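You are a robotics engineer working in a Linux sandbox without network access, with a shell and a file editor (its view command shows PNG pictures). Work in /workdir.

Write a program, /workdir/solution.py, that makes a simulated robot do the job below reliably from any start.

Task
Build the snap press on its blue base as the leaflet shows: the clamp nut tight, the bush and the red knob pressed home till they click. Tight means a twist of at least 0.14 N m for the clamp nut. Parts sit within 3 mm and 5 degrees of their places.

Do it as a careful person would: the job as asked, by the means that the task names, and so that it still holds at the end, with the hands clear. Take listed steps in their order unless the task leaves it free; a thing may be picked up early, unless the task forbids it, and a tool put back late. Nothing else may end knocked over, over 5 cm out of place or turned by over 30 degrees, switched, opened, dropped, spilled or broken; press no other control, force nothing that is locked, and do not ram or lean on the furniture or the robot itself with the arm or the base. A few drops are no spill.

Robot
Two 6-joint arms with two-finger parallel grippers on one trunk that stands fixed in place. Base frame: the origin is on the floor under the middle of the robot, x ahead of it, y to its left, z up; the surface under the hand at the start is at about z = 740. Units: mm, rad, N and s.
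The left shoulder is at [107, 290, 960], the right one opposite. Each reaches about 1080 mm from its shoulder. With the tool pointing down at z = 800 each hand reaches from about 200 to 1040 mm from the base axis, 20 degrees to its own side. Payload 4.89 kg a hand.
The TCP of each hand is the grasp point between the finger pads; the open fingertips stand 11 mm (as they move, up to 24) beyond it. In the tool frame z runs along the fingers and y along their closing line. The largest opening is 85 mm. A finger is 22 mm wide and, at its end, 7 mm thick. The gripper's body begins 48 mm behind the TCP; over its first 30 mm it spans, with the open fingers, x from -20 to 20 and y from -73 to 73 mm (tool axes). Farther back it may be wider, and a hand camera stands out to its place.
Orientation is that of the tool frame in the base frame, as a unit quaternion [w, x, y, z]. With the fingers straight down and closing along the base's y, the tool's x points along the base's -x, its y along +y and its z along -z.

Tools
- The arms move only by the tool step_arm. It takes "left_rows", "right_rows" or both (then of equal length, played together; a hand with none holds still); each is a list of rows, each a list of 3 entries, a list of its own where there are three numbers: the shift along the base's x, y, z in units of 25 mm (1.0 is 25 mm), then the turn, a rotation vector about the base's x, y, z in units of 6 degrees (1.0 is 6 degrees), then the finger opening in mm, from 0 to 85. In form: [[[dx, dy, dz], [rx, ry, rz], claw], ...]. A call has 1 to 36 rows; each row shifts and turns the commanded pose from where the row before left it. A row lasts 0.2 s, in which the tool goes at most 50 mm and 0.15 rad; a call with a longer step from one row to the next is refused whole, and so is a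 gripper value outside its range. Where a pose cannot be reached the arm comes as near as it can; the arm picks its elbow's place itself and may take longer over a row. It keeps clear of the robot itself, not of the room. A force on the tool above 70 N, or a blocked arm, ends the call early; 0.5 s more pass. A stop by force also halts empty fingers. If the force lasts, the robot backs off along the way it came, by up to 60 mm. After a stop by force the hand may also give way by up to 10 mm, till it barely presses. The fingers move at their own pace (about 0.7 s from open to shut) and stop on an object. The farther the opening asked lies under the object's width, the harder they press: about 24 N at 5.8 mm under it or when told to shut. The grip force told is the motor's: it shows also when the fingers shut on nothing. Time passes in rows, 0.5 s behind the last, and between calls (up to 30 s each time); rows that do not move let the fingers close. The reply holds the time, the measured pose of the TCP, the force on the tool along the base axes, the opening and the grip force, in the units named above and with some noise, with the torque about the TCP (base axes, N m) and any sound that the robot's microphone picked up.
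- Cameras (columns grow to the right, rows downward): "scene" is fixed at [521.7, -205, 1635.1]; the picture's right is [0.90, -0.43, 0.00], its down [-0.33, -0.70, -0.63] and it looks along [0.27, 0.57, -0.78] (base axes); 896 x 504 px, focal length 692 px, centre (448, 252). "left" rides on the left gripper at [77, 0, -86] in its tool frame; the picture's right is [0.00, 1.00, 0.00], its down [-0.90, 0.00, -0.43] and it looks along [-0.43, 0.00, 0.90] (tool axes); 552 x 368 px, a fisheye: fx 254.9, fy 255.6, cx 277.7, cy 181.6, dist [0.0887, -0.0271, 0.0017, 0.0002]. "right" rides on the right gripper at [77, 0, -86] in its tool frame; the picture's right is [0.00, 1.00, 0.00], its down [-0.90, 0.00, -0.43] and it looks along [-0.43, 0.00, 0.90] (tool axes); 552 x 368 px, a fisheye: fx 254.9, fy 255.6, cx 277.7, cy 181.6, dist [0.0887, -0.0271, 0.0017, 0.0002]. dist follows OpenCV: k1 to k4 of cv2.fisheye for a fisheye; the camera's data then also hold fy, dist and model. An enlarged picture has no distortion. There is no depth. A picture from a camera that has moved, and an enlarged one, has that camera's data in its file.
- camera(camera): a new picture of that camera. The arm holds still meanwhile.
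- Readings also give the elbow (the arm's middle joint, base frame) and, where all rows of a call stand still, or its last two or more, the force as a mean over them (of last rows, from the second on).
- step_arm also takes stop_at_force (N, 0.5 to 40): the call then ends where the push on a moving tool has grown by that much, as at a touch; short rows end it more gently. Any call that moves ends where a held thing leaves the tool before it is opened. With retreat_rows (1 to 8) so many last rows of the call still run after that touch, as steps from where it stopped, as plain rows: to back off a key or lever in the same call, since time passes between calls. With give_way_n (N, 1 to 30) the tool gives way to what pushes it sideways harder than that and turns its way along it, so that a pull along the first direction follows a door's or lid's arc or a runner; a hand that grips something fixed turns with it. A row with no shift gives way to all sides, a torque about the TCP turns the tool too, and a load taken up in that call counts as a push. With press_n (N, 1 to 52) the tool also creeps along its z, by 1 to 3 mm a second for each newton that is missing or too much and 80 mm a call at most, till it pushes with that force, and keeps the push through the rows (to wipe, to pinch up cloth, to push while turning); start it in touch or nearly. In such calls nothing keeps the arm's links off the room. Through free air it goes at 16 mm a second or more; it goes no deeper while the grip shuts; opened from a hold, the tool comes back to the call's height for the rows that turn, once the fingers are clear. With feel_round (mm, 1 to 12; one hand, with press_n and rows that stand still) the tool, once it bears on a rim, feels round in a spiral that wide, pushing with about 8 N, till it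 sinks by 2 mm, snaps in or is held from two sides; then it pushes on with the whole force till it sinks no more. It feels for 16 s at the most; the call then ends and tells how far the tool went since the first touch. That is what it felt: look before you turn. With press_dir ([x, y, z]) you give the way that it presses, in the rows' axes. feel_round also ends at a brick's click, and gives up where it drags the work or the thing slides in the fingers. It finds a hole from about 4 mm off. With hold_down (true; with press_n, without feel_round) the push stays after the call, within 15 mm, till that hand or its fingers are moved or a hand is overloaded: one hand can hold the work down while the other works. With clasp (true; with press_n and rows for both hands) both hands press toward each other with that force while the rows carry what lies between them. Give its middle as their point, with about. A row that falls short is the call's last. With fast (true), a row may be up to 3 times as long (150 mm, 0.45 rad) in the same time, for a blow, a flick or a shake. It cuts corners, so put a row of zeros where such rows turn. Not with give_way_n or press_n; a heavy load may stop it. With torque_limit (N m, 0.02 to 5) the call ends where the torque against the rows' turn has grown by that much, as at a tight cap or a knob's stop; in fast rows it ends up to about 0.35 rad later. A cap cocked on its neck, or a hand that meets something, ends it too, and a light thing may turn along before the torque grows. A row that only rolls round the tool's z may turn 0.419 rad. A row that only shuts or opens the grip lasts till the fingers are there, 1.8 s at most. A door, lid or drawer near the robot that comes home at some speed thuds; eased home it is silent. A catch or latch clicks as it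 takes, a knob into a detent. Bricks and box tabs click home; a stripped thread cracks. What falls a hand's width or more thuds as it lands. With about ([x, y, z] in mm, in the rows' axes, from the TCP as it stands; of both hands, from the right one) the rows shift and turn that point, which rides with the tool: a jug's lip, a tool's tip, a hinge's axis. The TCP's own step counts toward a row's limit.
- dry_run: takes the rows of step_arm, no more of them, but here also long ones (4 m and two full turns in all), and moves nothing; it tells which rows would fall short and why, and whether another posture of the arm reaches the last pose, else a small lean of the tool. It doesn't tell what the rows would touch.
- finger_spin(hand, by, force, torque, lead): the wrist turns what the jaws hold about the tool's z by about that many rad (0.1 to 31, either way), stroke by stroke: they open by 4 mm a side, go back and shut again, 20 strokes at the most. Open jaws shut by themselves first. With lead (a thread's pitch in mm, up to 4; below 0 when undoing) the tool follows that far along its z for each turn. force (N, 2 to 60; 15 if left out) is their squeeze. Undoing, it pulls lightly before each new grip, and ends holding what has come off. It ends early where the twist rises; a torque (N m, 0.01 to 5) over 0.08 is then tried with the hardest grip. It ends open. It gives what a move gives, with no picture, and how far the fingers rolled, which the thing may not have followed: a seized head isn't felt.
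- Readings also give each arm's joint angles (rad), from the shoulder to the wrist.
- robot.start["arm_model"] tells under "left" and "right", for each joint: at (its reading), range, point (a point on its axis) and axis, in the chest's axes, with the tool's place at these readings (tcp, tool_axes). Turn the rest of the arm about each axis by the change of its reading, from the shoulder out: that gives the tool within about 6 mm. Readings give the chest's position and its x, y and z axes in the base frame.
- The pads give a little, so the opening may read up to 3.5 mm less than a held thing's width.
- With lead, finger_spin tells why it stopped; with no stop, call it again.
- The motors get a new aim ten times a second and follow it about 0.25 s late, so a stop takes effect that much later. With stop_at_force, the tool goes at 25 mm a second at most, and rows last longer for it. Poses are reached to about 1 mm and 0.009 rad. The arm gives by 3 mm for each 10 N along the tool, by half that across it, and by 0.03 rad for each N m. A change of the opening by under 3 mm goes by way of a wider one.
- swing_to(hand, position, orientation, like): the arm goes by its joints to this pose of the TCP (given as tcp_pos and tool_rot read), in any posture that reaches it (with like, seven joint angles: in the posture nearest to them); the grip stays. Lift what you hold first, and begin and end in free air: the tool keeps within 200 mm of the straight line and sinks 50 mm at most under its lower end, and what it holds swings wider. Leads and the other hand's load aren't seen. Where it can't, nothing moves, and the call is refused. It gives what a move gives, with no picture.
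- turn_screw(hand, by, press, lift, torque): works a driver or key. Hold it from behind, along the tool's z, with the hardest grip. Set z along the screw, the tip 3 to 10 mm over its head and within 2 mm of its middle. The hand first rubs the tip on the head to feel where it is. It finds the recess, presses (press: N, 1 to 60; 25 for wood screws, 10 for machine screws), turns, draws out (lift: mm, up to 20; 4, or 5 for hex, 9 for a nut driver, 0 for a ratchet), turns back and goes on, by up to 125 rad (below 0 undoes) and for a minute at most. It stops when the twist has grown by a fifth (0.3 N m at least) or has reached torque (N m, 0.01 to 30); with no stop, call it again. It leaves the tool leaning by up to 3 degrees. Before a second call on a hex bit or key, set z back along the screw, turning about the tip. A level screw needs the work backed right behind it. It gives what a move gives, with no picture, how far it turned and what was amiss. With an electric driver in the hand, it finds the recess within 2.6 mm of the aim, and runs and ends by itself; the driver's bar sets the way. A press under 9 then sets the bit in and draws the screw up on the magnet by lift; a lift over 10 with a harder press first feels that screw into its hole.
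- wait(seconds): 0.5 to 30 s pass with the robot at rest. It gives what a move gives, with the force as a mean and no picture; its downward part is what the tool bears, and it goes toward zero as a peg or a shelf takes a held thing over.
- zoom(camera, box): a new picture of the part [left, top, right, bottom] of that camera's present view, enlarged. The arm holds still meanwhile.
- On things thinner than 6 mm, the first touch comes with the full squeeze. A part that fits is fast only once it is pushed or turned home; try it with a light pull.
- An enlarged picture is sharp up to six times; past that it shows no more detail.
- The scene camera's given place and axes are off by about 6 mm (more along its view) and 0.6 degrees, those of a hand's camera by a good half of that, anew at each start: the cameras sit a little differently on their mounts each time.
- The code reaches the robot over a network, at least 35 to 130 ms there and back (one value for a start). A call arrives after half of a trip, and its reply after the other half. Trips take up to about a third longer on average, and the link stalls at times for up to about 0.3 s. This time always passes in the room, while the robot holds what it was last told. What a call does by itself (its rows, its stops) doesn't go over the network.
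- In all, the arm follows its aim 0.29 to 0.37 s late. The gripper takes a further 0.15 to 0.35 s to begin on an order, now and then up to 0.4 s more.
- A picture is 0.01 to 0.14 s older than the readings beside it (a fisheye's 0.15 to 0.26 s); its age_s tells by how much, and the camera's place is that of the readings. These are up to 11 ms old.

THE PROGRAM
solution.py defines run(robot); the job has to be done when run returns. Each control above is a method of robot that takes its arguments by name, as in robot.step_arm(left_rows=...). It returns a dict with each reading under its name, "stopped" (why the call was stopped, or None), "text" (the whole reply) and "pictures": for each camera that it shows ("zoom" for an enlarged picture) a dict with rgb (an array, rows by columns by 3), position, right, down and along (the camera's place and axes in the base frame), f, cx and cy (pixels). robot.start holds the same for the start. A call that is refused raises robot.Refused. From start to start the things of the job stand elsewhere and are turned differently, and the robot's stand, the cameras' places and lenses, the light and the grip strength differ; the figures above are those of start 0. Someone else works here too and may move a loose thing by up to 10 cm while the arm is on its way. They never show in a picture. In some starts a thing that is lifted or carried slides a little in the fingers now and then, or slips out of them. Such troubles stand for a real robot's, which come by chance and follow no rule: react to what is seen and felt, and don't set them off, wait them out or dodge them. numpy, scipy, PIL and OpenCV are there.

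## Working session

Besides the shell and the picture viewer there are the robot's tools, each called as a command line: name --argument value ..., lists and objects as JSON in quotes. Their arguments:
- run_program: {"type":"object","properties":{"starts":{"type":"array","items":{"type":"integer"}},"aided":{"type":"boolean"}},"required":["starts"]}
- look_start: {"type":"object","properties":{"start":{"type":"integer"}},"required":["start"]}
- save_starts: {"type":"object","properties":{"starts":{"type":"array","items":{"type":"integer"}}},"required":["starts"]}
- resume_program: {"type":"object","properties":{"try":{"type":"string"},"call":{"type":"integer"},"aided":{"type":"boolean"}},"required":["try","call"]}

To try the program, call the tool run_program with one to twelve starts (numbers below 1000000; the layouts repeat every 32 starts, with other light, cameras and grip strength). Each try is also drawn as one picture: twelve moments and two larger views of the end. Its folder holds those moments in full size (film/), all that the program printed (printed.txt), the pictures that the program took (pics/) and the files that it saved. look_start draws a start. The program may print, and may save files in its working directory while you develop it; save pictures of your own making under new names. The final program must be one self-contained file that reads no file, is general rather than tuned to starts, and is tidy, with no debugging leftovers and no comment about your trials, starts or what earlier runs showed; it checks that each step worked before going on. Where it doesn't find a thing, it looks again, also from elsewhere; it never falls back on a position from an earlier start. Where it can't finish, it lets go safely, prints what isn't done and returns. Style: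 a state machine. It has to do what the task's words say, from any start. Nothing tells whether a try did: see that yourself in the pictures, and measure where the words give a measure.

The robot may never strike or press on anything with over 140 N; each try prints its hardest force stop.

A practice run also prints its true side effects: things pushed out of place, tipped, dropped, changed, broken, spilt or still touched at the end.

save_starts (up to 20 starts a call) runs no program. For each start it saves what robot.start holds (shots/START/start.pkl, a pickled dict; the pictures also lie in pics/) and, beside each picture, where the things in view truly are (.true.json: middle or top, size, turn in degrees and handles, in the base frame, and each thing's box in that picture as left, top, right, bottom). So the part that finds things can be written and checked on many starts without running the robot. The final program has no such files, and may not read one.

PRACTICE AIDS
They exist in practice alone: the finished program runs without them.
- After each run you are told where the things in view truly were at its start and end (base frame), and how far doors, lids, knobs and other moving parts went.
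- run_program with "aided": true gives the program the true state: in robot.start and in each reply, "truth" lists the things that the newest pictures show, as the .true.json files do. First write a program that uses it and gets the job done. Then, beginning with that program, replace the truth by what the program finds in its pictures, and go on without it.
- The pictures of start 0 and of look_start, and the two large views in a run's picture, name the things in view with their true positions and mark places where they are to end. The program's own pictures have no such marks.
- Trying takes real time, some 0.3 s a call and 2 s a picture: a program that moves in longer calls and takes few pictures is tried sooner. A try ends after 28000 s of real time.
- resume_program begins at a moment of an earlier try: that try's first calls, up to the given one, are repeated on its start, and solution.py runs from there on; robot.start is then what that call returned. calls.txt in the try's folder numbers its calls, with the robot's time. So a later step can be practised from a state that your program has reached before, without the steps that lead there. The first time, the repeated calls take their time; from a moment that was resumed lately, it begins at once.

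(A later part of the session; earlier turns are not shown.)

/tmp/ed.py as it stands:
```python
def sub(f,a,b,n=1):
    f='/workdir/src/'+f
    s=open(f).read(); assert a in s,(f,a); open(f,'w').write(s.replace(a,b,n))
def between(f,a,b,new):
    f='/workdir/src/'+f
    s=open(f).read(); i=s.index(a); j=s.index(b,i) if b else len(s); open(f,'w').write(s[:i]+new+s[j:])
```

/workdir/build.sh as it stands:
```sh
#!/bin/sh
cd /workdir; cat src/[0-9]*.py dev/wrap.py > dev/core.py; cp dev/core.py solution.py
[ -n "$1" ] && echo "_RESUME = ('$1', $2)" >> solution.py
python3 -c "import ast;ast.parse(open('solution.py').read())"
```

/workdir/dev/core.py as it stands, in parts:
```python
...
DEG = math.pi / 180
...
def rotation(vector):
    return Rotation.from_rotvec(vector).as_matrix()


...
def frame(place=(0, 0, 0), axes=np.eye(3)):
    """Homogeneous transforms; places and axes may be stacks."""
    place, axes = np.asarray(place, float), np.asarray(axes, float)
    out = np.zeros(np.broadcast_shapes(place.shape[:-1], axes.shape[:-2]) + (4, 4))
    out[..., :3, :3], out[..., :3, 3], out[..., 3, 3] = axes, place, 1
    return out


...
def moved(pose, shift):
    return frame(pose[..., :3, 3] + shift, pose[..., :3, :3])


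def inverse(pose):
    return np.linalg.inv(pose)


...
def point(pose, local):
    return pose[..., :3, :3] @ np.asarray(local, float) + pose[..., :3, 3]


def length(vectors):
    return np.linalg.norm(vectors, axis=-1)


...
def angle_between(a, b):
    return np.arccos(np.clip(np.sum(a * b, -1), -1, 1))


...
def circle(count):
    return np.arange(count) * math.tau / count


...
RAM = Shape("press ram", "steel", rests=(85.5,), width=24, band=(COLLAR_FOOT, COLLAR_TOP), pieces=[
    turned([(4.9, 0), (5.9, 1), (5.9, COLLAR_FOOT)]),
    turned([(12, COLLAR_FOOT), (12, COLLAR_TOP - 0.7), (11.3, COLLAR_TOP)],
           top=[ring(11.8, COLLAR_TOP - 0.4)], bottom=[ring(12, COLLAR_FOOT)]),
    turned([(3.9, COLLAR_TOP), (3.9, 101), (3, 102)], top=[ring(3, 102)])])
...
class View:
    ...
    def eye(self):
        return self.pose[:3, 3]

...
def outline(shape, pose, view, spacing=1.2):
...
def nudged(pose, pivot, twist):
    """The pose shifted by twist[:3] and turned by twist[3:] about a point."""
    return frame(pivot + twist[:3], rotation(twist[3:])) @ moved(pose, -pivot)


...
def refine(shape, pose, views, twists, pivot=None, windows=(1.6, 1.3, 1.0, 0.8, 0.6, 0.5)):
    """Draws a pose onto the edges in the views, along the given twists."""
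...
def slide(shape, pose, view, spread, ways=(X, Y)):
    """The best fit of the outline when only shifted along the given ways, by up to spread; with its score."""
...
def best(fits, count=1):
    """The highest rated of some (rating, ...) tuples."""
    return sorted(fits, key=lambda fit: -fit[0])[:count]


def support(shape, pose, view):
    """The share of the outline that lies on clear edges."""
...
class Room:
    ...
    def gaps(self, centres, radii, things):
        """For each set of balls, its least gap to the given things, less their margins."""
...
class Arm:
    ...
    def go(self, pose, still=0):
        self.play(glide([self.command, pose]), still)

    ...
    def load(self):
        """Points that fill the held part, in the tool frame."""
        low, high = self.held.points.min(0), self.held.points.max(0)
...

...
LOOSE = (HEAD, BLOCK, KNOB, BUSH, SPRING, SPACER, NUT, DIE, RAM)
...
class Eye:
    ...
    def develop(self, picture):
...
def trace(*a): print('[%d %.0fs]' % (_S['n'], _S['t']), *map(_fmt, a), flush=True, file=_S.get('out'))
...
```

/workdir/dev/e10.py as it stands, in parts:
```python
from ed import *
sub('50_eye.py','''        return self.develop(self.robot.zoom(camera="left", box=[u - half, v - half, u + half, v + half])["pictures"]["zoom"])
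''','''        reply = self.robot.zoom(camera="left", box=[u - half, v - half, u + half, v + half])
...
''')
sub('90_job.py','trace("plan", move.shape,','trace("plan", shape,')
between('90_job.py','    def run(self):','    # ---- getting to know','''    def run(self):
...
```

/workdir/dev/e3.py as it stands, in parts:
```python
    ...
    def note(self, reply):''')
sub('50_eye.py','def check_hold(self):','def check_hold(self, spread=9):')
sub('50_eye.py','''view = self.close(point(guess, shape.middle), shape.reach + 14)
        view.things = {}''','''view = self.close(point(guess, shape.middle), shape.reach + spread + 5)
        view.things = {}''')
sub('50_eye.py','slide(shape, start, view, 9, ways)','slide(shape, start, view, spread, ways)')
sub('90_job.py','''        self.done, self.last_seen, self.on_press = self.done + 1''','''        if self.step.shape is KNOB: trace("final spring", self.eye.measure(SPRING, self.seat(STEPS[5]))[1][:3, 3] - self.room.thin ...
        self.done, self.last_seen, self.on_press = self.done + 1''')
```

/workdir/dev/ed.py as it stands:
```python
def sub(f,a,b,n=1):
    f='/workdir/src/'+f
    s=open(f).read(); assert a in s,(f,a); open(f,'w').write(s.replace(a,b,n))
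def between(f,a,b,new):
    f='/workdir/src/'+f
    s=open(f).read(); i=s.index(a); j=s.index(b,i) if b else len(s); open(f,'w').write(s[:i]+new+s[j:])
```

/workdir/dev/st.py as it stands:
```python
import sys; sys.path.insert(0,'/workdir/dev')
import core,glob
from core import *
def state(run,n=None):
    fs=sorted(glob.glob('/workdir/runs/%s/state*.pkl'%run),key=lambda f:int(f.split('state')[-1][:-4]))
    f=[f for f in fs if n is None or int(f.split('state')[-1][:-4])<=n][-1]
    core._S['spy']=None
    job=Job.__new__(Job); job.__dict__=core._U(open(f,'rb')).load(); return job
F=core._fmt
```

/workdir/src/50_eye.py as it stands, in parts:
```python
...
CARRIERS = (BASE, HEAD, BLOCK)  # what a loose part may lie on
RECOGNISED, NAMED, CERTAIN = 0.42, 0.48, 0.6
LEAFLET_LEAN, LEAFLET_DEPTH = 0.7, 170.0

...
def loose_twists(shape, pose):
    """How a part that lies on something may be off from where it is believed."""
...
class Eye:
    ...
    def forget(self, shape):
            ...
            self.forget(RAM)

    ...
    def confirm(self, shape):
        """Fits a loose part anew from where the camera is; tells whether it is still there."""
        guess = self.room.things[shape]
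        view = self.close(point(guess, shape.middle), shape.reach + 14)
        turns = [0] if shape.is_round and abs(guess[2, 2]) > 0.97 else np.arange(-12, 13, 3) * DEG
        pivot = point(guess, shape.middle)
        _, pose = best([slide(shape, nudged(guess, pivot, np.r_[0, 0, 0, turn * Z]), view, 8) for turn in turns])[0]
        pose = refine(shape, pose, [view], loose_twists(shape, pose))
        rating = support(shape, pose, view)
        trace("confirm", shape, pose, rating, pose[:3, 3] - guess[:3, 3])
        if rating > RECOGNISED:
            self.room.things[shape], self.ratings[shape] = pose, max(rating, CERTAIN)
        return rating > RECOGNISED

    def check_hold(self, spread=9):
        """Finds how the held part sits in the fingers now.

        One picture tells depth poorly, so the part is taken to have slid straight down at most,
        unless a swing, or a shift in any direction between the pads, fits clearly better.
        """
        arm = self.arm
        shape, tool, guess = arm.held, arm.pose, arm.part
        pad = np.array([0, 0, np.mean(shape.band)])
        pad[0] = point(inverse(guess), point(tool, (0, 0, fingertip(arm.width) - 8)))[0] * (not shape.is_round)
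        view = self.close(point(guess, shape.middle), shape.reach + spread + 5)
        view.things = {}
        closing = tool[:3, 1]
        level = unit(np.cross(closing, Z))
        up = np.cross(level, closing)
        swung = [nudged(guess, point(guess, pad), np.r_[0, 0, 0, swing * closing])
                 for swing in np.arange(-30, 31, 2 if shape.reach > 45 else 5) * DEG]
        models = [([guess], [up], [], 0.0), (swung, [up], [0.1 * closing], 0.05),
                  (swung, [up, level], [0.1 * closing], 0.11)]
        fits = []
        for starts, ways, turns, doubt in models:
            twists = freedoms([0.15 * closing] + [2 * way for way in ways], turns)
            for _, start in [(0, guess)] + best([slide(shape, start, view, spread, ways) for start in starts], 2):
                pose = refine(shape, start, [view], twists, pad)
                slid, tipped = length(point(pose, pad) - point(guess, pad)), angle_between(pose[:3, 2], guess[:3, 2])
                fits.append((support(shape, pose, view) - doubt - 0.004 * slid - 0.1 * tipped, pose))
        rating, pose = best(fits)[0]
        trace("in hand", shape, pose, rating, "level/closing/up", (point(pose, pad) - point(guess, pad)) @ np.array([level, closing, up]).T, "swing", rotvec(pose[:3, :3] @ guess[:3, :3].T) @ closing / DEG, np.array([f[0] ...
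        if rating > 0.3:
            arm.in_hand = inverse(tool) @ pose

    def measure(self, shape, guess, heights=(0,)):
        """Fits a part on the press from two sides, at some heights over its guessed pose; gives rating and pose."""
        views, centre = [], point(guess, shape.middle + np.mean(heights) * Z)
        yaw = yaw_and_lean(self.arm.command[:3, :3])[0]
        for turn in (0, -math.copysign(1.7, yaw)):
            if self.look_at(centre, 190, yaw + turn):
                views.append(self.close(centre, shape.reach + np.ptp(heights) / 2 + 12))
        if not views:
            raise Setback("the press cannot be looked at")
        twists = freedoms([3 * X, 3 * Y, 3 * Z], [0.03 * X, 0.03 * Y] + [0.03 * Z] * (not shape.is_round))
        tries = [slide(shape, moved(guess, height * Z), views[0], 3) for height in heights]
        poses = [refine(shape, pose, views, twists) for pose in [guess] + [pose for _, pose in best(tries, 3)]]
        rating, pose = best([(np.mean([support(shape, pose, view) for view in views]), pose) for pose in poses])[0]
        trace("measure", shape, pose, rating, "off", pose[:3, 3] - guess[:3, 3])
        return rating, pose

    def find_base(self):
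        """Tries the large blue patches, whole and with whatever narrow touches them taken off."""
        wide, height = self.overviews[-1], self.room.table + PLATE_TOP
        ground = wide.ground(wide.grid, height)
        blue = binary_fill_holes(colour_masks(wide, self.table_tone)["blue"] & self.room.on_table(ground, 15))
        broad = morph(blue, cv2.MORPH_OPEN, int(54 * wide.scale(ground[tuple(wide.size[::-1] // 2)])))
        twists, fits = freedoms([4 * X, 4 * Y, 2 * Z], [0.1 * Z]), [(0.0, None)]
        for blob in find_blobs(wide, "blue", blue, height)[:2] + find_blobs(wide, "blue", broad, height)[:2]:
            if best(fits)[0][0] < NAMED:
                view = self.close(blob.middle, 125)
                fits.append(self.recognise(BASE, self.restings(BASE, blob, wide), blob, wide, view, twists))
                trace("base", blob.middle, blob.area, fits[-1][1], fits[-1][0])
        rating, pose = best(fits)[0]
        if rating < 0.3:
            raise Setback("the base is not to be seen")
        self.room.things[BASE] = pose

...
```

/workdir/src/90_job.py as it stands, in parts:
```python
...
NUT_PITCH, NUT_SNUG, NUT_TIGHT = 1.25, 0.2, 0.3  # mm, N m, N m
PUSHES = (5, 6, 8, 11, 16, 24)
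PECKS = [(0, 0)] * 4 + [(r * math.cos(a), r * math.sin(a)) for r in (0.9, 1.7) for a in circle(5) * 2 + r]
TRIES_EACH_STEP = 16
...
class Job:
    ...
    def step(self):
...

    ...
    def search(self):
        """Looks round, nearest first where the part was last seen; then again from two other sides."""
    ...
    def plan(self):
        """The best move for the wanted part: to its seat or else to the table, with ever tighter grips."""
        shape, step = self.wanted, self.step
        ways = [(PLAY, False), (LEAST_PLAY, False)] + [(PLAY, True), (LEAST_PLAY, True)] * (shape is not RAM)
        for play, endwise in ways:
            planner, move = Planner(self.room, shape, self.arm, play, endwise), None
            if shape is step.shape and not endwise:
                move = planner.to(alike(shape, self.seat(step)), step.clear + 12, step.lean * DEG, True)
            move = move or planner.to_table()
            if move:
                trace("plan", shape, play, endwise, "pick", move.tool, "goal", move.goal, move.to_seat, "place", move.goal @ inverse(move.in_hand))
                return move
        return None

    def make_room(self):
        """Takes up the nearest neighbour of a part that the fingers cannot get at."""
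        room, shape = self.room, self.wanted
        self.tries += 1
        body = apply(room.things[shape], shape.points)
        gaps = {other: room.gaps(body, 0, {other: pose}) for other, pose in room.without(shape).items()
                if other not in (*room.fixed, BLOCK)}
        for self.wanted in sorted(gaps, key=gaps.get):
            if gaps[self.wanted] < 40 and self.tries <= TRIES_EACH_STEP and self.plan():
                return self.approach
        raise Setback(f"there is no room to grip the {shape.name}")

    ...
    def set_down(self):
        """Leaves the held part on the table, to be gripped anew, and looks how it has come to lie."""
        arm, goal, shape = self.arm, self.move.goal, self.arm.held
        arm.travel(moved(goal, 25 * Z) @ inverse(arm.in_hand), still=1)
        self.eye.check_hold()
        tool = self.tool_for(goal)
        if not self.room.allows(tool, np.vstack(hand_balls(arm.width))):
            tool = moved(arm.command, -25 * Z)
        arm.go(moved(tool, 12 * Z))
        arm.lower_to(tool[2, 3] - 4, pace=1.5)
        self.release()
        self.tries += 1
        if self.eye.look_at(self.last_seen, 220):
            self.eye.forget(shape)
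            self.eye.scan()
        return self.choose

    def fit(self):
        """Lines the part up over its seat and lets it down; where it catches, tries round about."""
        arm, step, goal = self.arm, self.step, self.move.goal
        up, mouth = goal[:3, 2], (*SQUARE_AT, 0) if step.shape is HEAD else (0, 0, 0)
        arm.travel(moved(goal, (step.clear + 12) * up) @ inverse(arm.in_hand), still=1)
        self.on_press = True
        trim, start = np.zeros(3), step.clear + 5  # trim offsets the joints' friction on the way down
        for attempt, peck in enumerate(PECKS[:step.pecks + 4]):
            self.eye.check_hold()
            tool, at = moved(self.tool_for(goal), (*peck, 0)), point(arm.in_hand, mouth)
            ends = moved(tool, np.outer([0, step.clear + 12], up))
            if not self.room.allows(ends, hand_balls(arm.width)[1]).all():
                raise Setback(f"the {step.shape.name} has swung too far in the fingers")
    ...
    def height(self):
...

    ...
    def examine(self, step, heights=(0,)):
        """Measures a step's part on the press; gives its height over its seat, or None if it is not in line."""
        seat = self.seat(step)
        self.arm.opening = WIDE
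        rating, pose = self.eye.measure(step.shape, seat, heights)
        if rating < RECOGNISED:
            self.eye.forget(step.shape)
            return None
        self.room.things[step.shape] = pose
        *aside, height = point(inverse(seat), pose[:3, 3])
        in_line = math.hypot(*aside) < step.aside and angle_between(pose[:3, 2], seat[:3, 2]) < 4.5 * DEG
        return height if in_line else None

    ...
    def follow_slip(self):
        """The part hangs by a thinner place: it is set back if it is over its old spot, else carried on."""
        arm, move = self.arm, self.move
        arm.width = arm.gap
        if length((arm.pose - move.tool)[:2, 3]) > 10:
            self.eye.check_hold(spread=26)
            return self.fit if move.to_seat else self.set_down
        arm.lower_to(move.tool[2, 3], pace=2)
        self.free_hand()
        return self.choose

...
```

```bash
cd /workdir/dev && grep -h "measure" ../runs/02[4-9]*/trace.txt ../runs/03*/trace.txt | python3 -c "
import sys,re,collections,numpy as np
d=collections.defaultdict(list)
for l in sys.stdin:
    m=re.search(r'measure (\w+ \w+) <.*?> ([\d.]+) off',l)
    if m: d[m[1]].append(float(m[2]))
for k,v in d.items(): print(k,len(v),np.sort(v)[:6],np.median(v))
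"; cat > e11.py <<'EOF'
from ed import *
sub('50_eye.py','''    def check_hold(self, spread=9):
        """Finds how the held part sits in the fingers now.

        One picture''','''    def check_hold(self):
        """Finds how the held part sits in the fingers now, searching wider if it has slid far."""
        fits = [self.fit_held(9)]
        if fits[0][0] < CLEAR:
            fits.append(self.fit_held(24))
        rating, pose = best(fits)[0]
        if rating > FAINT:
            self.arm.in_hand = inverse(self.arm.pose) @ pose

    def fit_held(self, spread):
        """The rating and pose of the held part, if it has slid by no more than spread.

        One picture''')
sub('50_eye.py','''        if rating > 0.3:
            arm.in_hand = inverse(tool) @ pose
''','''        return rating, pose
''')
sub('50_eye.py','''RECOGNISED, NAMED, CERTAIN = 0.42, 0.48, 0.6
''','''FAINT, RECOGNISED, NAMED, CLEAR, CERTAIN = 0.3, 0.42, 0.48, 0.54, 0.6  # ratings of a fitted outline
''')
sub('50_eye.py','''        if rating < 0.3:
''','''        if rating < FAINT:
''')
sub('90_job.py','self.eye.check_hold(spread=26)','self.eye.check_hold()')
sub('90_job.py','''PUSHES = (''','''HOVER = 22.0  # how far over its way in a carried part is looked at
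PUSHES = (''')
sub('90_job.py','step.clear + 12, step.lean','step.clear + HOVER, step.lean')
sub('90_job.py','(step.clear + 12) * up)','(step.clear + HOVER) * up)')
sub('90_job.py','''            self.eye.check_hold()
            tool, at = moved(''','''            self.eye.check_hold()
            askew = length(np.cross(up, point(arm.part, mouth) - point(goal, mouth))) > 3.5
            if askew and self.height() < step.clear + 8:
                arm.go(moved(arm.command, (step.clear + 10 - self.height()) * up), still=1)
                self.eye.check_hold()
                start = step.clear + 5
            tool, at = moved(''')
sub('90_job.py','''        for self.wanted in sorted(gaps, key=gaps.get):
            if gaps[self.wanted] < 40 and self.tries <= TRIES_EACH_STEP and self.plan():
                return self.approach
''','''        neighbours = [other for other in sorted(gaps, key=gaps.get) if gaps[other] < 40]
        for self.wanted in neighbours:
            if self.tries <= TRIES_EACH_STEP and self.plan():
                return self.approach
        for other in neighbours:
            self.eye.forget(other)
''')
sub('90_job.py','''        """Takes up the nearest neighbour of a part that the fingers cannot get at."""
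''','''        """Takes up the nearest neighbour of a part that the fingers cannot get at, or else looks at them anew."""
''')
EOF
python3 e11.py
```

```text
lower die 44 [0.84 0.87 0.88 0.88 0.9  0.9 ] 0.92
column spacer 40 [0.75 0.75 0.77 0.78 0.78 0.79] 0.81
press head 78 [0.05 0.7  0.7  0.71 0.71 0.71] 0.75
clamp nut 76 [0.59 0.59 0.59 0.6  0.6  0.6 ] 0.65
guide bush 43 [0.76 0.78 0.78 0.79 0.79 0.79] 0.82
return spring 53 [0. 0. 0. 0. 0. 0.] 0.85
press ram 43 [0.5  0.53 0.53 0.53 0.54 0.55] 0.59
palm knob 36 [0.9  0.9  0.9  0.91 0.91 0.92] 0.94
```

```bash
cd /workdir/dev && grep "measure return spring" ../runs/02[4-9]*/trace.txt ../runs/03*/trace.txt | grep -E "> 0\.[0-6]" | cut -c1-170;  grep "measure press head" ../runs/02[4-9]*/trace.txt ../runs/03*/trace.txt | grep -E "> 0\.[0-6]" | cut -c1-170
```

```text
../runs/027_start10/trace.txt:[346 814s] measure return spring <727.5 397.5 835.9 t1.4 y90> 0.00 off [ 0.25  0.06 -0.1 ]
../runs/027_start11/trace.txt:[380 930s] measure return spring <726.9 398.0 836.4 t1.9 y90> 0.00 off [-0.01  0.24 -0.18]
../runs/027_start13/trace.txt:[343 847s] measure return spring <777.7 397.5 836.3 t0.9 y90> 0.00 off [ 0.33 -0.34  0.06]
../runs/027_start15/trace.txt:[298 745s] measure return spring <677.5 397.8 836.5 t2.0 y90> 0.00 off [0.52 0.22 0.19]
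../runs/027_start4/trace.txt:[531 1224s] measure return spring <627.1 349.0 836.6 t1.0 y90> 0.00 off [ 0.11  1.4  -0.19]
../runs/027_start6/trace.txt:[340 829s] measure return spring <677.5 397.2 836.6 t1.7 y90> 0.00 off [ 0.49 -0.43  0.1 ]
../runs/027_start7/trace.txt:[310 765s] measure return spring <777.3 398.4 837.2 t1.5 y90> 0.00 off [0.45 0.81 0.26]
../runs/027_start8/trace.txt:[303 796s] measure return spring <627.9 447.9 836.1 t1.5 y90> 0.00 off [0.91 0.36 0.24]
../runs/033_start43/trace.txt:[306 749s] measure return spring <725.0 394.0 834.8 t3.4 y90> 0.43 off [-1.87 -3.59 -1.42]
../runs/030_start38/trace.txt:[329 2657s] measure press head <734.3 341.5 791.6 t38.0 y-173> 0.05 off [-2.28 -1.08 -8.49]
```

```bash
cd /workdir && grep -v step_arm runs/027_start10/trace.txt | grep -B7 -A5 "measure return spring.* 0.00 off" | cut -c1-170; grep -h -A2 "== review \(press ram\|palm knob\)" runs/028*/trace.txt runs/03*/trace.txt | grep measure | cut -c1-150
```

```text
[316 764s] == pick palm knob
[330 786s] == fit palm knob
[332 790s] in hand palm knob <727.4 401.7 901.1 t0.9 y15> 0.85 level/closing/up [ 0.   -0.02 -0.2 ] swing 0.00 [0.84 0.85 0.8  0.8  0.79 0.74 0.62 0.7 ]
[336 797s] lowered 0.56 [ 0.52 -0.48  0.01]
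[338 800s] == check palm knob
[342 807s] measure palm knob <726.7 398.4 876.7 t1.6 y90> 0.95 off [ 0.27 -0.58  1.03]
[342 807s] == accept palm knob
[346 814s] measure return spring <727.5 397.5 835.9 t1.4 y90> 0.00 off [ 0.25  0.06 -0.1 ]
[346 814s] final spring [ 0.48 40.62 95.65]
[346 814s] == choose palm knob
[346 814s] == withdraw palm knob
[349 819s] TRUTH [('die', [727.0, 397.0, 764.0], 0), ('spacer', [727.0, 313.0, 779.0], 0), ('head', [727.0, 355.0, 814.0], 1), ('spring', [727.0, 398.0, 851.0], 1), ('ram
[388 888s] measure press ram <677.0 396.3 787.9 t1.1 y90> 0.70 off [ 0.12  0.33 -0.99]
[391 843s] measure press ram <727.1 395.2 788.1 t2.3 y90> 0.72 off [ 0.48 -0.56 -0.45]
[306 749s] measure return spring <725.0 394.0 834.8 t3.4 y90> 0.43 off [-1.87 -3.59 -1.42]
```

```bash
cd /workdir/dev && cat > e12.py <<'EOF'
from ed import *
sub('90_job.py','''        if rating < RECOGNISED:
            self.eye.forget(step.shape)
''','''        if rating < (RECOGNISED if step.shape.colour == "steel" else CLEAR):
            self.eye.forget(step.shape)
''')
EOF
python3 e12.py; cd ..; ./build.sh; cd dev; cat > t17.py <<'EOF'
from st import *
import pickle,time
log=pickle.load(open('/workdir/runs/033_start43/log.pkl','rb')); job=state('033_start43',268); eye,arm=job.eye,job.arm
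def pic(i):
    p=dict(list(log[i][2]['pictures'].values())[0]); p['rgb']=cv2.imdecode(np.frombuffer(p['rgb'],np.uint8),1); return p
job.room.things[RAM]=frame([678.8,553,744.5]); job.wanted=RAM
arm.reply=log[281][2]; arm.in_hand=inverse(arm.pose)@job.room.things[RAM]; arm.held=RAM; arm.width=24
arm.reply=log[283][2]
eye.close=lambda *a: eye.develop(pic(284))
t=time.time(); eye.check_hold(); print(F(arm.part),time.time()-t)
arm.reply=log[289][2]; eye.close=lambda *a: eye.develop(pic(290)); eye.check_hold(); print(F(arm.part))
EOF
python3 t17.py | cut -c1-220; cat > t18.py <<'EOF'
from st import *
core.trace=lambda *a:None
for run in ['030_start16','030_start32','030_start37','033_start40','030_start36','033_start45']:
    out=[];seen=set()
    for f in sorted(glob.glob('/workdir/runs/%s/state*.pkl'%run),key=lambda f:int(f.split('state')[-1][:-4])):
        job=state(run,int(f.split('state')[-1][:-4]))
        if job.done in seen or job.done>7 or job.step.shape not in job.room.things: continue
        seen.add(job.done); job.wanted=job.step.shape; r=[]
        for h in (12,22):
            core.HOVER=h; m=job.plan()
            r.append('none' if m is None else ('S' if m.to_seat else 't')+'%.0f'%(angle_between((m.goal@inverse(m.in_hand))[:3,2],-Z)/DEG))
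        out.append(job.wanted.name.split()[-1]+':'+'/'.join(r))
    print(run,*out)
EOF
python3 t18.py
```

```text
[0 0s] in hand press ram <738.9 396.2 868.8 t9.7 y90> 0.20 level/closing/up [-2.02  0.02 -9.22] swing -9.95 [0.16 0.15 0.12 0.2  0.16 0.07 0.2  0.19]
[0 0s] in hand press ram <726.7 396.0 860.6 t1.8 y90> 0.34 level/closing/up [  0.     0.05 -16.34] swing 0.00 [0.16 0.34 0.12 0.21 0.24 0.07 0.2  0.16]
<726.7 396.0 860.6 t1.8 y90> 1.1242356300354004
[0 0s] in hand press ram <709.8 396.2 861.1 t12.9 y90> 0.36 level/closing/up [-0.    0.07 -3.95] swing 5.71 [0.31 0.32 0.32 0.36 0.25 0.27 0.29 0.27]
[0 0s] in hand press ram <709.9 396.2 861.2 t12.9 y90> 0.36 level/closing/up [-0.    0.07 -3.85] swing 5.65 [0.31 0.15 0.32 0.36 0.26 0.27 0.28 0.27]
<709.9 396.2 861.2 t12.9 y90>
030_start16 die:S0/S0 spacer:S0/S0 head:S0/S0 nut:S0/S0 bush:S1/S1 spring:S10/S10 ram:S20/S20 knob:S1/S1
030_start32 die:S0/S0 spacer:S0/S0 head:t30/t30 nut:S0/S0 bush:S1/S1 spring:S1/S1 ram:S29/S29 knob:S1/S1
030_start37 die:S20/S20 spacer:S0/S0 head:t0/t0 nut:S0/S0 bush:S1/S1 spring:S1/S1 ram:S10/S10 knob:S29/S29
033_start40 die:S0/S0 spacer:S0/S0 head:S0/S0 nut:S10/S10 bush:S29/S29 spring:S1/S1 ram:S9/S9 knob:S1/S1
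030_start36 die:S0/S0 spacer:S0/S0 head:S0/S0 nut:S0/S0 bush:t34/t34 spring:S2/S2 ram:S19/S19 knob:S2/S2
033_start45 die:S0/S0 spacer:S0/S0 head:S0/S0 nut:S0/S0 bush:S2/S2 spring:S2/S2 ram:S11/S11 knob:S2/S2
```

```bash
cd /workdir && ./build.sh 033_start43 306
```

```text
(no output)
```

resume_program --try "033_start43" --call 306 --aided true

```text
start 43: the program ran to its end; ended at 1091 s after 202 calls; force stops 0; side effects: none; picture: runs/034_start43/film.png
truly, at the start (base frame, mm): lower die middle [546.0, 501.0, 748.0], turned -133.0 degrees; column spacer middle [630.0, 263.0, 763.0], turned -163.0 degrees; press head middle [818.0, 235.0, 753.0], turned 23.0 degrees; return spring middle [602.0, 188.0, 755.0], turned -6.0 degrees; press ram middle [679.0, 553.0, 795.0], turned -115.0 degrees; clamp nut middle [750.0, 141.0, 748.0], turned 37.0 degrees; guide bush middle [843.0, 484.0, 754.0], turned -12.0 degrees; palm knob middle [601.0, 442.0, 755.0], turned -12.0 degrees; form slice middle [618.0, -3.0, 750.0], turned -97.0 degrees; form neck middle [672.0, 82.0, 759.0], turned -90.0 degrees; form slice middle [617.0, -123.0, 750.0], turned -91.0 degrees; form slice middle [722.0, -3.0, 750.0], turned -90.0 degrees
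truly, at the end (base frame, mm): lower die middle [727.0, 397.0, 764.0], turned -147.0 degrees; column spacer middle [727.0, 312.0, 779.0], turned -81.0 degrees; press head middle [727.0, 355.0, 814.0], turned -90.0 degrees; return spring middle [728.0, 399.0, 851.0], turned 1.0 degrees; press ram middle [727.0, 397.0, 839.0], turned 2.0 degrees; clamp nut middle [727.0, 312.0, 836.0], turned 49.0 degrees; guide bush middle [727.0, 397.0, 821.0], turned -42.0 degrees; palm knob middle [727.0, 398.0, 891.0], turned 18.0 degrees; form neck middle [672.0, 82.0, 759.0], turned -90.0 degrees; form slice middle [618.0, -3.0, 750.0], turned -97.0 degrees; ram block middle [702.0, 543.0, 757.0], turned -25.0 degrees; column collar middle [607.0, -218.0, 745.0], turned -90.0 degrees; neck disc middle [782.0, 82.0, 744.0], turned -90.0 degrees
setback: there is no room to grip the press ram
the press is built
real 366 cpu 76
```

```bash
cd /workdir; grep -E -v "step_arm.*TOUCH'\]|== (choose|approach|pick)" runs/034_start43/trace.txt | cut -c1-190 | head -70
```

```text
[308 758s] confirm press ram <725.9 395.8 772.8 t1.0 y90> 0.73 [-0.33  1.    0.03]
[309 758s] == make_room press ram
[309 758s] SETBACK there is no room to grip the press ram
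[309 758s] == recover return spring
[311 777s] == review return spring
[311 777s] plan press ram 14.00 False pick <713.5 393.9 866.8 t130.6 y-164> goal <522.9 342.3 746.4 t85.5 y-30> False place <603.0 296.0 767.2 t144.5 y150>
[313 784s] confirm press ram <725.2 396.1 772.8 t0.8 y90> 0.53 [-0.69  0.34 -0.02]
[314 784s] plan press ram 14.00 False pick <713.0 393.6 866.8 t130.6 y-164> goal <522.9 342.3 746.4 t85.5 y-30> False place <603.0 296.0 767.2 t144.5 y150>
[328 808s] == set_down press ram
[330 815s] in hand press ram <519.1 343.3 765.7 t85.2 y-27> 0.32 level/closing/up [-3.27 -0.03 -4.29] swing 0.08 [0.29 0.21 0.24 0.11 0.11 0.17 0.32 0.31]
[331 815s] in hand press ram <518.1 343.9 764.5 t87.3 y-24> 0.25 level/closing/up [-4.25 -0.04 -8.35] swing 2.12 [0.24 0.09 0.19 0.06 0.12 0.13 0.25 0.2 ]
[338 826s] identify steel [565.51 313.86 752.53] 1019.22 press ram <522.5 339.3 746.4 t85.5 y-29> 0.56
[339 826s] identify steel [679.82 510.12 752.53] 453.21 press ram <736.7 502.4 746.4 t85.5 y163> 0.10
[340 826s] identify steel [699.86 377.22 752.53] 134.31 press ram <684.5 407.1 762.4 t85.5 y-91> 0.22
[340 826s] == search return spring
[343 831s] identify steel [820.56 370.44 752.53] 1067.84 press ram <720.6 304.1 833.6 t85.5 y97> 0.33
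[344 831s] identify steel [670.1  515.44 752.53] 384.56 press ram <648.1 546.7 746.4 t85.5 y-37> 0.07
[345 831s] identify steel [680.53  69.15 752.53] 171.55 press ram <732.3 71.1 746.4 t85.5 y-157> 0.01
[348 835s] identify gold [837.63 486.22 752.53] 671.37 return spring <827.1 481.8 750.9 t90.0 y-170> 0.79
[349 835s] identify steel [805.09 353.32 752.53] 1137.59 press ram <720.9 297.7 833.6 t85.5 y95> 0.40
[350 835s] identify steel [672.44 516.5  752.53] 366.50 press ram <644.9 541.4 746.4 t85.5 y-29> 0.33
[351 835s] identify steel [670.85  68.59 752.53] 159.00 press ram <684.9 12.8 746.4 t85.5 y103> 0.19
[352 835s] identify steel [699.56 341.6  752.53] 151.20 press ram <689.8 282.2 746.4 t85.5 y85> 0.14
[353 835s] identify steel [699.31 376.02 752.53] 125.51 press ram <685.4 432.3 762.4 t85.5 y-89> 0.26
[354 835s] identify steel [684.64  72.66 752.53] 121.93 press ram <698.9 15.5 746.4 t85.5 y112> 0.14
[354 835s] plan return spring 14.00 False pick <848.5 485.2 770.7 t165.0 y-157> goal <771.9 196.9 750.9 t90.0 y0> False place <792.9 196.9 771.5 t180.0 y180>
[356 845s] confirm return spring <826.9 481.3 750.9 t90.0 y-169> 0.64 [-0.18 -0.54 -0.  ]
[358 845s] identify steel [722.94 500.76 752.53] 270.94 press ram <752.1 486.6 746.4 t85.5 y156> 0.23
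[358 845s] plan return spring 14.00 False pick <848.3 484.5 770.7 t165.0 y-157> goal <771.9 196.9 750.9 t90.0 y0> False place <792.9 196.9 771.5 t180.0 y180>
[371 864s] == set_down return spring
[373 868s] in hand return spring <773.1 194.4 774.9 t90.0 y-90> 0.61 level/closing/up [ 0.   -0.01 -0.14] swing 0.00 [0.61 0.61 0.56 0.6  0.6  0.52 0.58 0.5 ]
[380 876s] identify gold [786.6  197.19 752.53] 601.00 return spring <772.2 197.6 750.9 t90.0 y-25> 0.55
[381 876s] identify steel [727.49 445.38 752.53] 435.49 press ram <670.3 448.6 762.4 t85.5 y-23> 0.19
[382 876s] identify steel [695.9  353.55 752.53] 401.54 press ram <699.6 309.8 762.4 t85.5 y90> 0.23
[383 876s] identify steel [780.48  78.31 752.53] 189.20 press ram <717.1 70.6 746.4 t85.5 y17> 0.00
[384 876s] identify steel [669.    67.75 752.53] 100.05 press ram <629.1 70.3 746.4 t85.5 y-18> 0.01
[384 876s] plan return spring 14.00 False pick <769.9 197.5 765.0 t130.0 y-180> goal <726.8 397.6 836.3 t1.8 y-45> True place <737.0 388.7 868.9 t141.1 y134>
[386 886s] confirm return spring <772.8 197.3 750.9 t90.0 y-169> 0.89 [ 0.58 -0.24 -0.05]
[387 886s] plan return spring 14.00 False pick <770.4 197.3 765.0 t130.0 y-180> goal <726.8 397.6 836.3 t1.8 y-45> True place <737.0 388.7 868.9 t141.1 y134>
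[398 902s] == fit return spring
[400 908s] in hand return spring <727.8 395.2 860.1 t2.0 y-45> 0.88 level/closing/up [-0.    0.05  0.74] swing 0.00 [0.88 0.87 0.83 0.77 0.82 0.78 0.76 0.74]
[404 913s] lowered -0.21 [-0.    0.55 -0.02]
[406 916s] == check return spring
[410 925s] measure return spring <726.5 398.4 835.3 t0.9 y90> 0.84 off [-0.35  0.79 -0.96]
[410 925s] == accept return spring
[410 925s] plan press ram 14.00 False pick <606.1 292.3 766.3 t134.5 y151> goal <726.6 395.8 788.8 t1.8 y45> True place <718.3 390.2 886.2 t141.5 y-134>
[412 932s] confirm press ram <524.9 343.1 746.4 t85.5 y-32> 0.43 [ 2.33  3.78 -0.  ]
[413 932s] plan press ram 14.00 False pick <605.9 291.7 766.3 t134.5 y148> goal <726.6 395.8 788.8 t1.8 y45> True place <718.3 390.2 886.2 t141.5 y-134>
[425 950s] == fit press ram
[427 956s] in hand press ram <729.3 396.3 889.2 t1.5 y45> 0.31 level/closing/up [ 0.   -0.01 -0.03] swing 0.00 [0.31 0.31 0.27 0.2  0.17 0.21 0.14 0.12]
[428 956s] in hand press ram <729.3 396.3 889.2 t1.5 y45> 0.27 level/closing/up [-0.   -0.01 -0.01] swing 0.00 [0.27 0.27 0.22 0.22 0.13 0.17 0.07 0.16]
[432 962s] lowered 77.16 [ 0.59 -0.39  0.01]
[434 964s] in hand press ram <727.3 397.9 873.5 t1.5 y45> 0.33 level/closing/up [ 0.   -0.02 -0.01] swing 0.00 [0.33 0.33 0.28 0.21 0.21 0.23 0.16 0.14]
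[435 964s] in hand press ram <727.3 397.9 873.5 t1.5 y45> 0.28 level/closing/up [-0.   -0.02 -0.05] swing 0.00 [0.28 0.28 0.23 0.19 0.16 0.17 0.11 0.1 ]
[438 969s] lowered 76.96 [-0.23 -0.13  0.01]
[440 970s] in hand press ram <726.9 398.8 873.0 t1.5 y45> 0.33 level/closing/up [-0.   -0.02  0.01] swing 0.00 [0.33 0.33 0.28 0.22 0.21 0.23 0.15 0.11]
[441 970s] in hand press ram <726.9 398.8 872.9 t1.5 y45> 0.27 level/closing/up [ 0.   -0.02 -0.  ] swing 0.00 [0.27 0.27 0.22 0.15 0.16 0.16 0.08 0.11]
[444 975s] lowered 77.33 [ 0.97  0.17 -0.01]
[446 976s] in hand press ram <727.1 398.2 873.9 t1.7 y45> 0.34 level/closing/up [ 0.   -0.02 -0.02] swing 0.00 [0.34 0.34 0.29 0.2  0.2  0.23 0.12 0.16]
[447 976s] in hand press ram <727.1 398.2 873.9 t1.7 y45> 0.29 level/closing/up [-0.   -0.01 -0.03] swing 0.00 [0.29 0.29 0.24 0.14 0.16 0.18 0.08 0.13]
[450 982s] lowered 76.88 [ 0.25 -0.71  0.02]
[451 988s]     step_arm [717.1, 393.1, 933.1] F [-0.2, 0.0, 1.6] gap 23.90 ['the left tool went since the first touch: [-0.8, 1.4, -29.9]', 'stopped in row 2 (left hand): it sank and bears a
[451 988s] felt 46.89 [-0.27  3.46 46.89]
[453 989s] in hand press ram <726.1 399.2 843.4 t1.6 y45> 0.35 level/closing/up [-0.   -0.01  0.04] swing 0.00 [0.35 0.35 0.3  0.3  0.2  0.24 0.24 0.26]
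[454 989s] in hand press ram <726.1 399.2 843.5 t1.6 y45> 0.30 level/closing/up [-0.   -0.    0.09] swing 0.00 [0.3  0.3  0.25 0.18 0.25 0.19 0.18 0.18]
[457 996s] lowered 30.03 [-2.84  2.14 -0.05]
[458 998s]     step_arm [716.0, 393.9, 914.2] F [-0.6, -1.1, 0.7] gap 23.90 ['the left tool went since the first touch: [-0.2, -0.8, -1.9]', 'stopped in row 2 (left hand): it sank and bears 
[458 998s] felt 28.01 [-1.54  4.03 28.01]
[460 999s] in hand press ram <725.2 399.7 825.1 t1.7 y45> 0.37 level/closing/up [ 0.   -0.03  0.4 ] swing 0.00 [0.37 0.37 0.32 0.26 0.3  0.27 0.26 0.25]
[461 999s] in hand press ram <725.1 399.8 825.1 t1.7 y45> 0.29 level/closing/up [-0.    0.    0.41] swing 0.00 [0.29 0.29 0.24 0.22 0.24 0.2  0.2  0.17]
```

```bash
cd /workdir/dev && cat > ov.py <<'EOF'
# overlay: ov.py run offset shape call:x,y,z,tilt,yaw ...
from st import *
import pickle
run,off=sys.argv[1],int(sys.argv[2]); shape=[s for s in LOOSE if s.name.endswith(sys.argv[3])][0]
log=pickle.load(open('/workdir/runs/%s/log.pkl'%run,'rb')); job=state(run); eye,arm=job.eye,job.arm; arm.held=shape
ims=[]
for a in sys.argv[4:]:
    n,p=a.split(':'); i=j=int(n)-off; x,y,z,t,w=map(float,p.split(','))
    while 'left_tcp_pos' not in log[j][2]: j-=1
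    arm.reply=log[j][2]; P=dict(list(log[i][2]['pictures'].values())[0]); P['rgb']=cv2.imdecode(np.frombuffer(P['rgb'],np.uint8),1)
    v=eye.develop(P); v.things={}; pose=frame([x,y,z],rotation(w*DEG*Z)@rotation(t*DEG*Y))
    im=v.rgb.copy(); k=560/im.shape[0]; im=cv2.resize(im,None,fx=k,fy=k)
    for u in outline(shape,pose,v).pixels: cv2.circle(im,tuple(((u+.5)*k-.5).round().astype(int)),1,(255,0,255),-1)
    ims.append(im); print([(t['centre'],t['tilt'],t.get('turn')) for t in log[j][2].get('truth',[]) if t['name']==shape.name],point(pose,shape.middle),support(shape,pose,v))
cv2.imwrite('/tmp/a.png',np.hstack(ims)[...,::-1])
EOF
python3 ov.py 034_start43 306 ram 412:524.9,343.1,746.4,85.5,-32 427:729.3,396.3,889.2,1.5,90
```

```text
[([567.0, 315.0, 750.0], 85, None)] [568.02 316.16 750.4 ] 0.40287185132184683
[([732.0, 397.0, 940.0], 5, None)] [729.3  397.64 940.18] 0.30784885892290414
```

View /tmp/a.png

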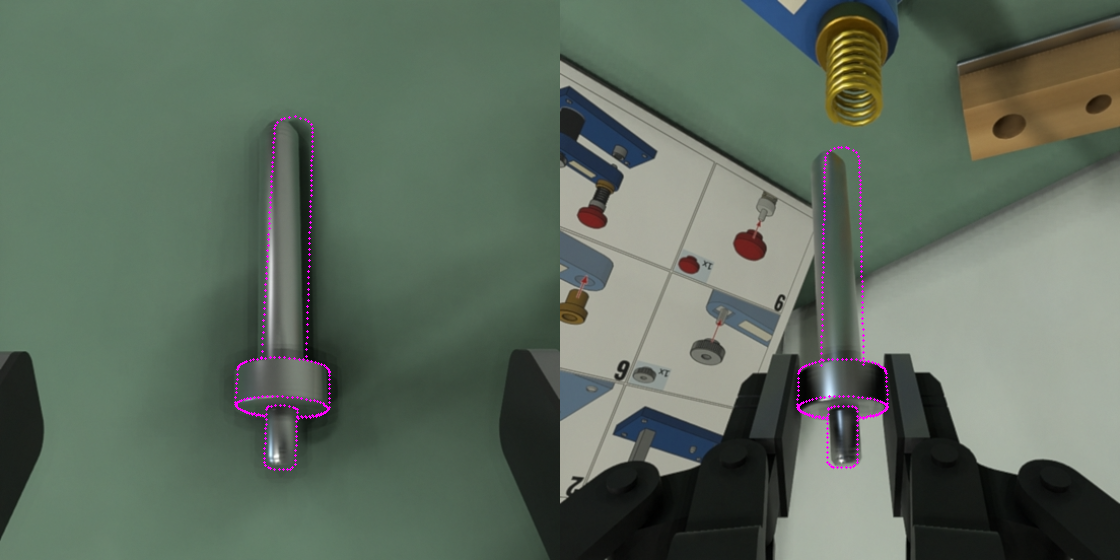

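```bash
cd /workdir/dev && cat > e13.py <<'EOF'
from ed import *
between('50_eye.py','''        turns = [0] if shape.is_round and abs(guess[2, 2]) > 0.97''','''        trace("confirm"''','''        turns = [0] if shape.is_round and abs(guess[2, 2]) > 0.97 else np.arange(-12, 13, 1.5) * DEG
        pivot = point(guess, shape.middle)
        tries = [slide(shape, nudged(guess, pivot, np.r_[0, 0, 0, turn * Z]), view, 8) for turn in turns]
        poses = [refine(shape, pose, [view], loose_twists(shape, pose)) for _, pose in best(tries, 5)]
        rating, pose = best([(support(shape, pose, view), pose) for pose in poses])[0]
''')
sub('50_eye.py','''        swung = [nudged(guess, point(guess, pad), np.r_[0, 0, 0, swing * closing])
                 for swing in np.arange(-30, 31, 2 if shape.reach > 45 else 5) * DEG]
        models = [([guess], [up], [], 0.0), (swung, [up], [0.1 * closing], 0.05),
                  (swung, [up, level], [0.1 * closing], 0.11)]
''','''        across = np.cross(closing, guess[:3, 2])

        def swung(axis, most, step):
            return [nudged(guess, point(guess, pad), np.r_[0, 0, 0, angle * DEG * axis])
                    for angle in np.arange(-most, most + 1, step)]

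        swings = swung(closing, 30, 2 if shape.reach > 45 else 5)
        models = [([guess], [up], [], 0.0), (swings, [up], [0.1 * closing], 0.05),
                  (swings, [up, level], [0.1 * closing], 0.11)]
        if shape is RAM:  # its narrow collar may also sit askew on the pads
            models.append((swung(across, 9, 1.5), [up], [0.1 * across], 0.05))
''')
EOF
python3 e13.py; cd ..; ./build.sh; cd dev; cat > t19.py <<'EOF'
from st import *
import pickle,time
log=pickle.load(open('/workdir/runs/034_start43/log.pkl','rb')); job=state('034_start43',410); eye,arm=job.eye,job.arm
def pic(i):
    p=dict(list(log[i-306][2]['pictures'].values())[0]); p['rgb']=cv2.imdecode(np.frombuffer(p['rgb'],np.uint8),1); return p
arm.reply=log[411-306][2]; eye.close=lambda *a: eye.develop(pic(412)); t=time.time(); eye.confirm(RAM); print(time.time()-t)
arm.reply=log[426-306][2]; arm.in_hand=inverse(arm.pose)@frame([729.3,396.3,889.2],rotation(-1.5*DEG*X)@rotation(45*DEG*Z)); arm.held=RAM; arm.width=24
eye.close=lambda *a: eye.develop(pic(427))
t=time.time(); eye.check_hold(); print(F(arm.part),point(arm.part,RAM.middle),time.time()-t)
EOF
python3 t19.py | cut -c1-220; python3 t17.py | cut -c1-200
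```

```text
[0 0s] confirm press ram <522.8 339.2 746.4 t85.5 y-29> 0.59 [ 0.3  -0.13  0.01]
0.4735701084136963
[0 0s] in hand press ram <732.9 392.7 889.9 t4.7 y45> 0.54 level/closing/up [-0.   -0.03  0.43] swing 0.00 [0.32 0.32 0.28 0.22 0.27 0.23 0.13 0.15 0.4  0.54 0.54]
[0 0s] in hand press ram <732.9 392.7 889.9 t4.7 y45> 0.54 level/closing/up [-0.   -0.03  0.43] swing 0.00 [0.32 0.32 0.28 0.27 0.27 0.23 0.13 0.22 0.4  0.54 0.54]
<732.9 392.7 889.9 t4.7 y45> [730.69 396.24 940.71] 1.520737648010254
[0 0s] in hand press ram <738.9 396.2 868.8 t9.7 y90> 0.20 level/closing/up [-2.02  0.02 -9.22] swing -9.95 [0.16 0.15 0.12 0.2  0.16 0.07 0.2  0.19 0.1  0.13 0.11]
[0 0s] in hand press ram <726.7 396.0 860.6 t1.8 y90> 0.34 level/closing/up [  0.     0.05 -16.34] swing 0.00 [0.16 0.34 0.12 0.21 0.24 0.07 0.2  0.16 0.1  0.32 0.26]
<726.7 396.0 860.6 t1.8 y90> 1.484442949295044
[0 0s] in hand press ram <709.8 396.2 861.1 t12.9 y90> 0.36 level/closing/up [-0.    0.07 -3.95] swing 5.71 [0.31 0.32 0.32 0.36 0.25 0.27 0.29 0.27 0.32 0.36 0.35]
[0 0s] in hand press ram <709.9 396.2 861.2 t12.9 y90> 0.36 level/closing/up [-0.    0.07 -3.85] swing 5.65 [0.31 0.15 0.32 0.36 0.26 0.27 0.28 0.27 0.32 0.35 0.35]
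<709.9 396.2 861.2 t12.9 y90>
```

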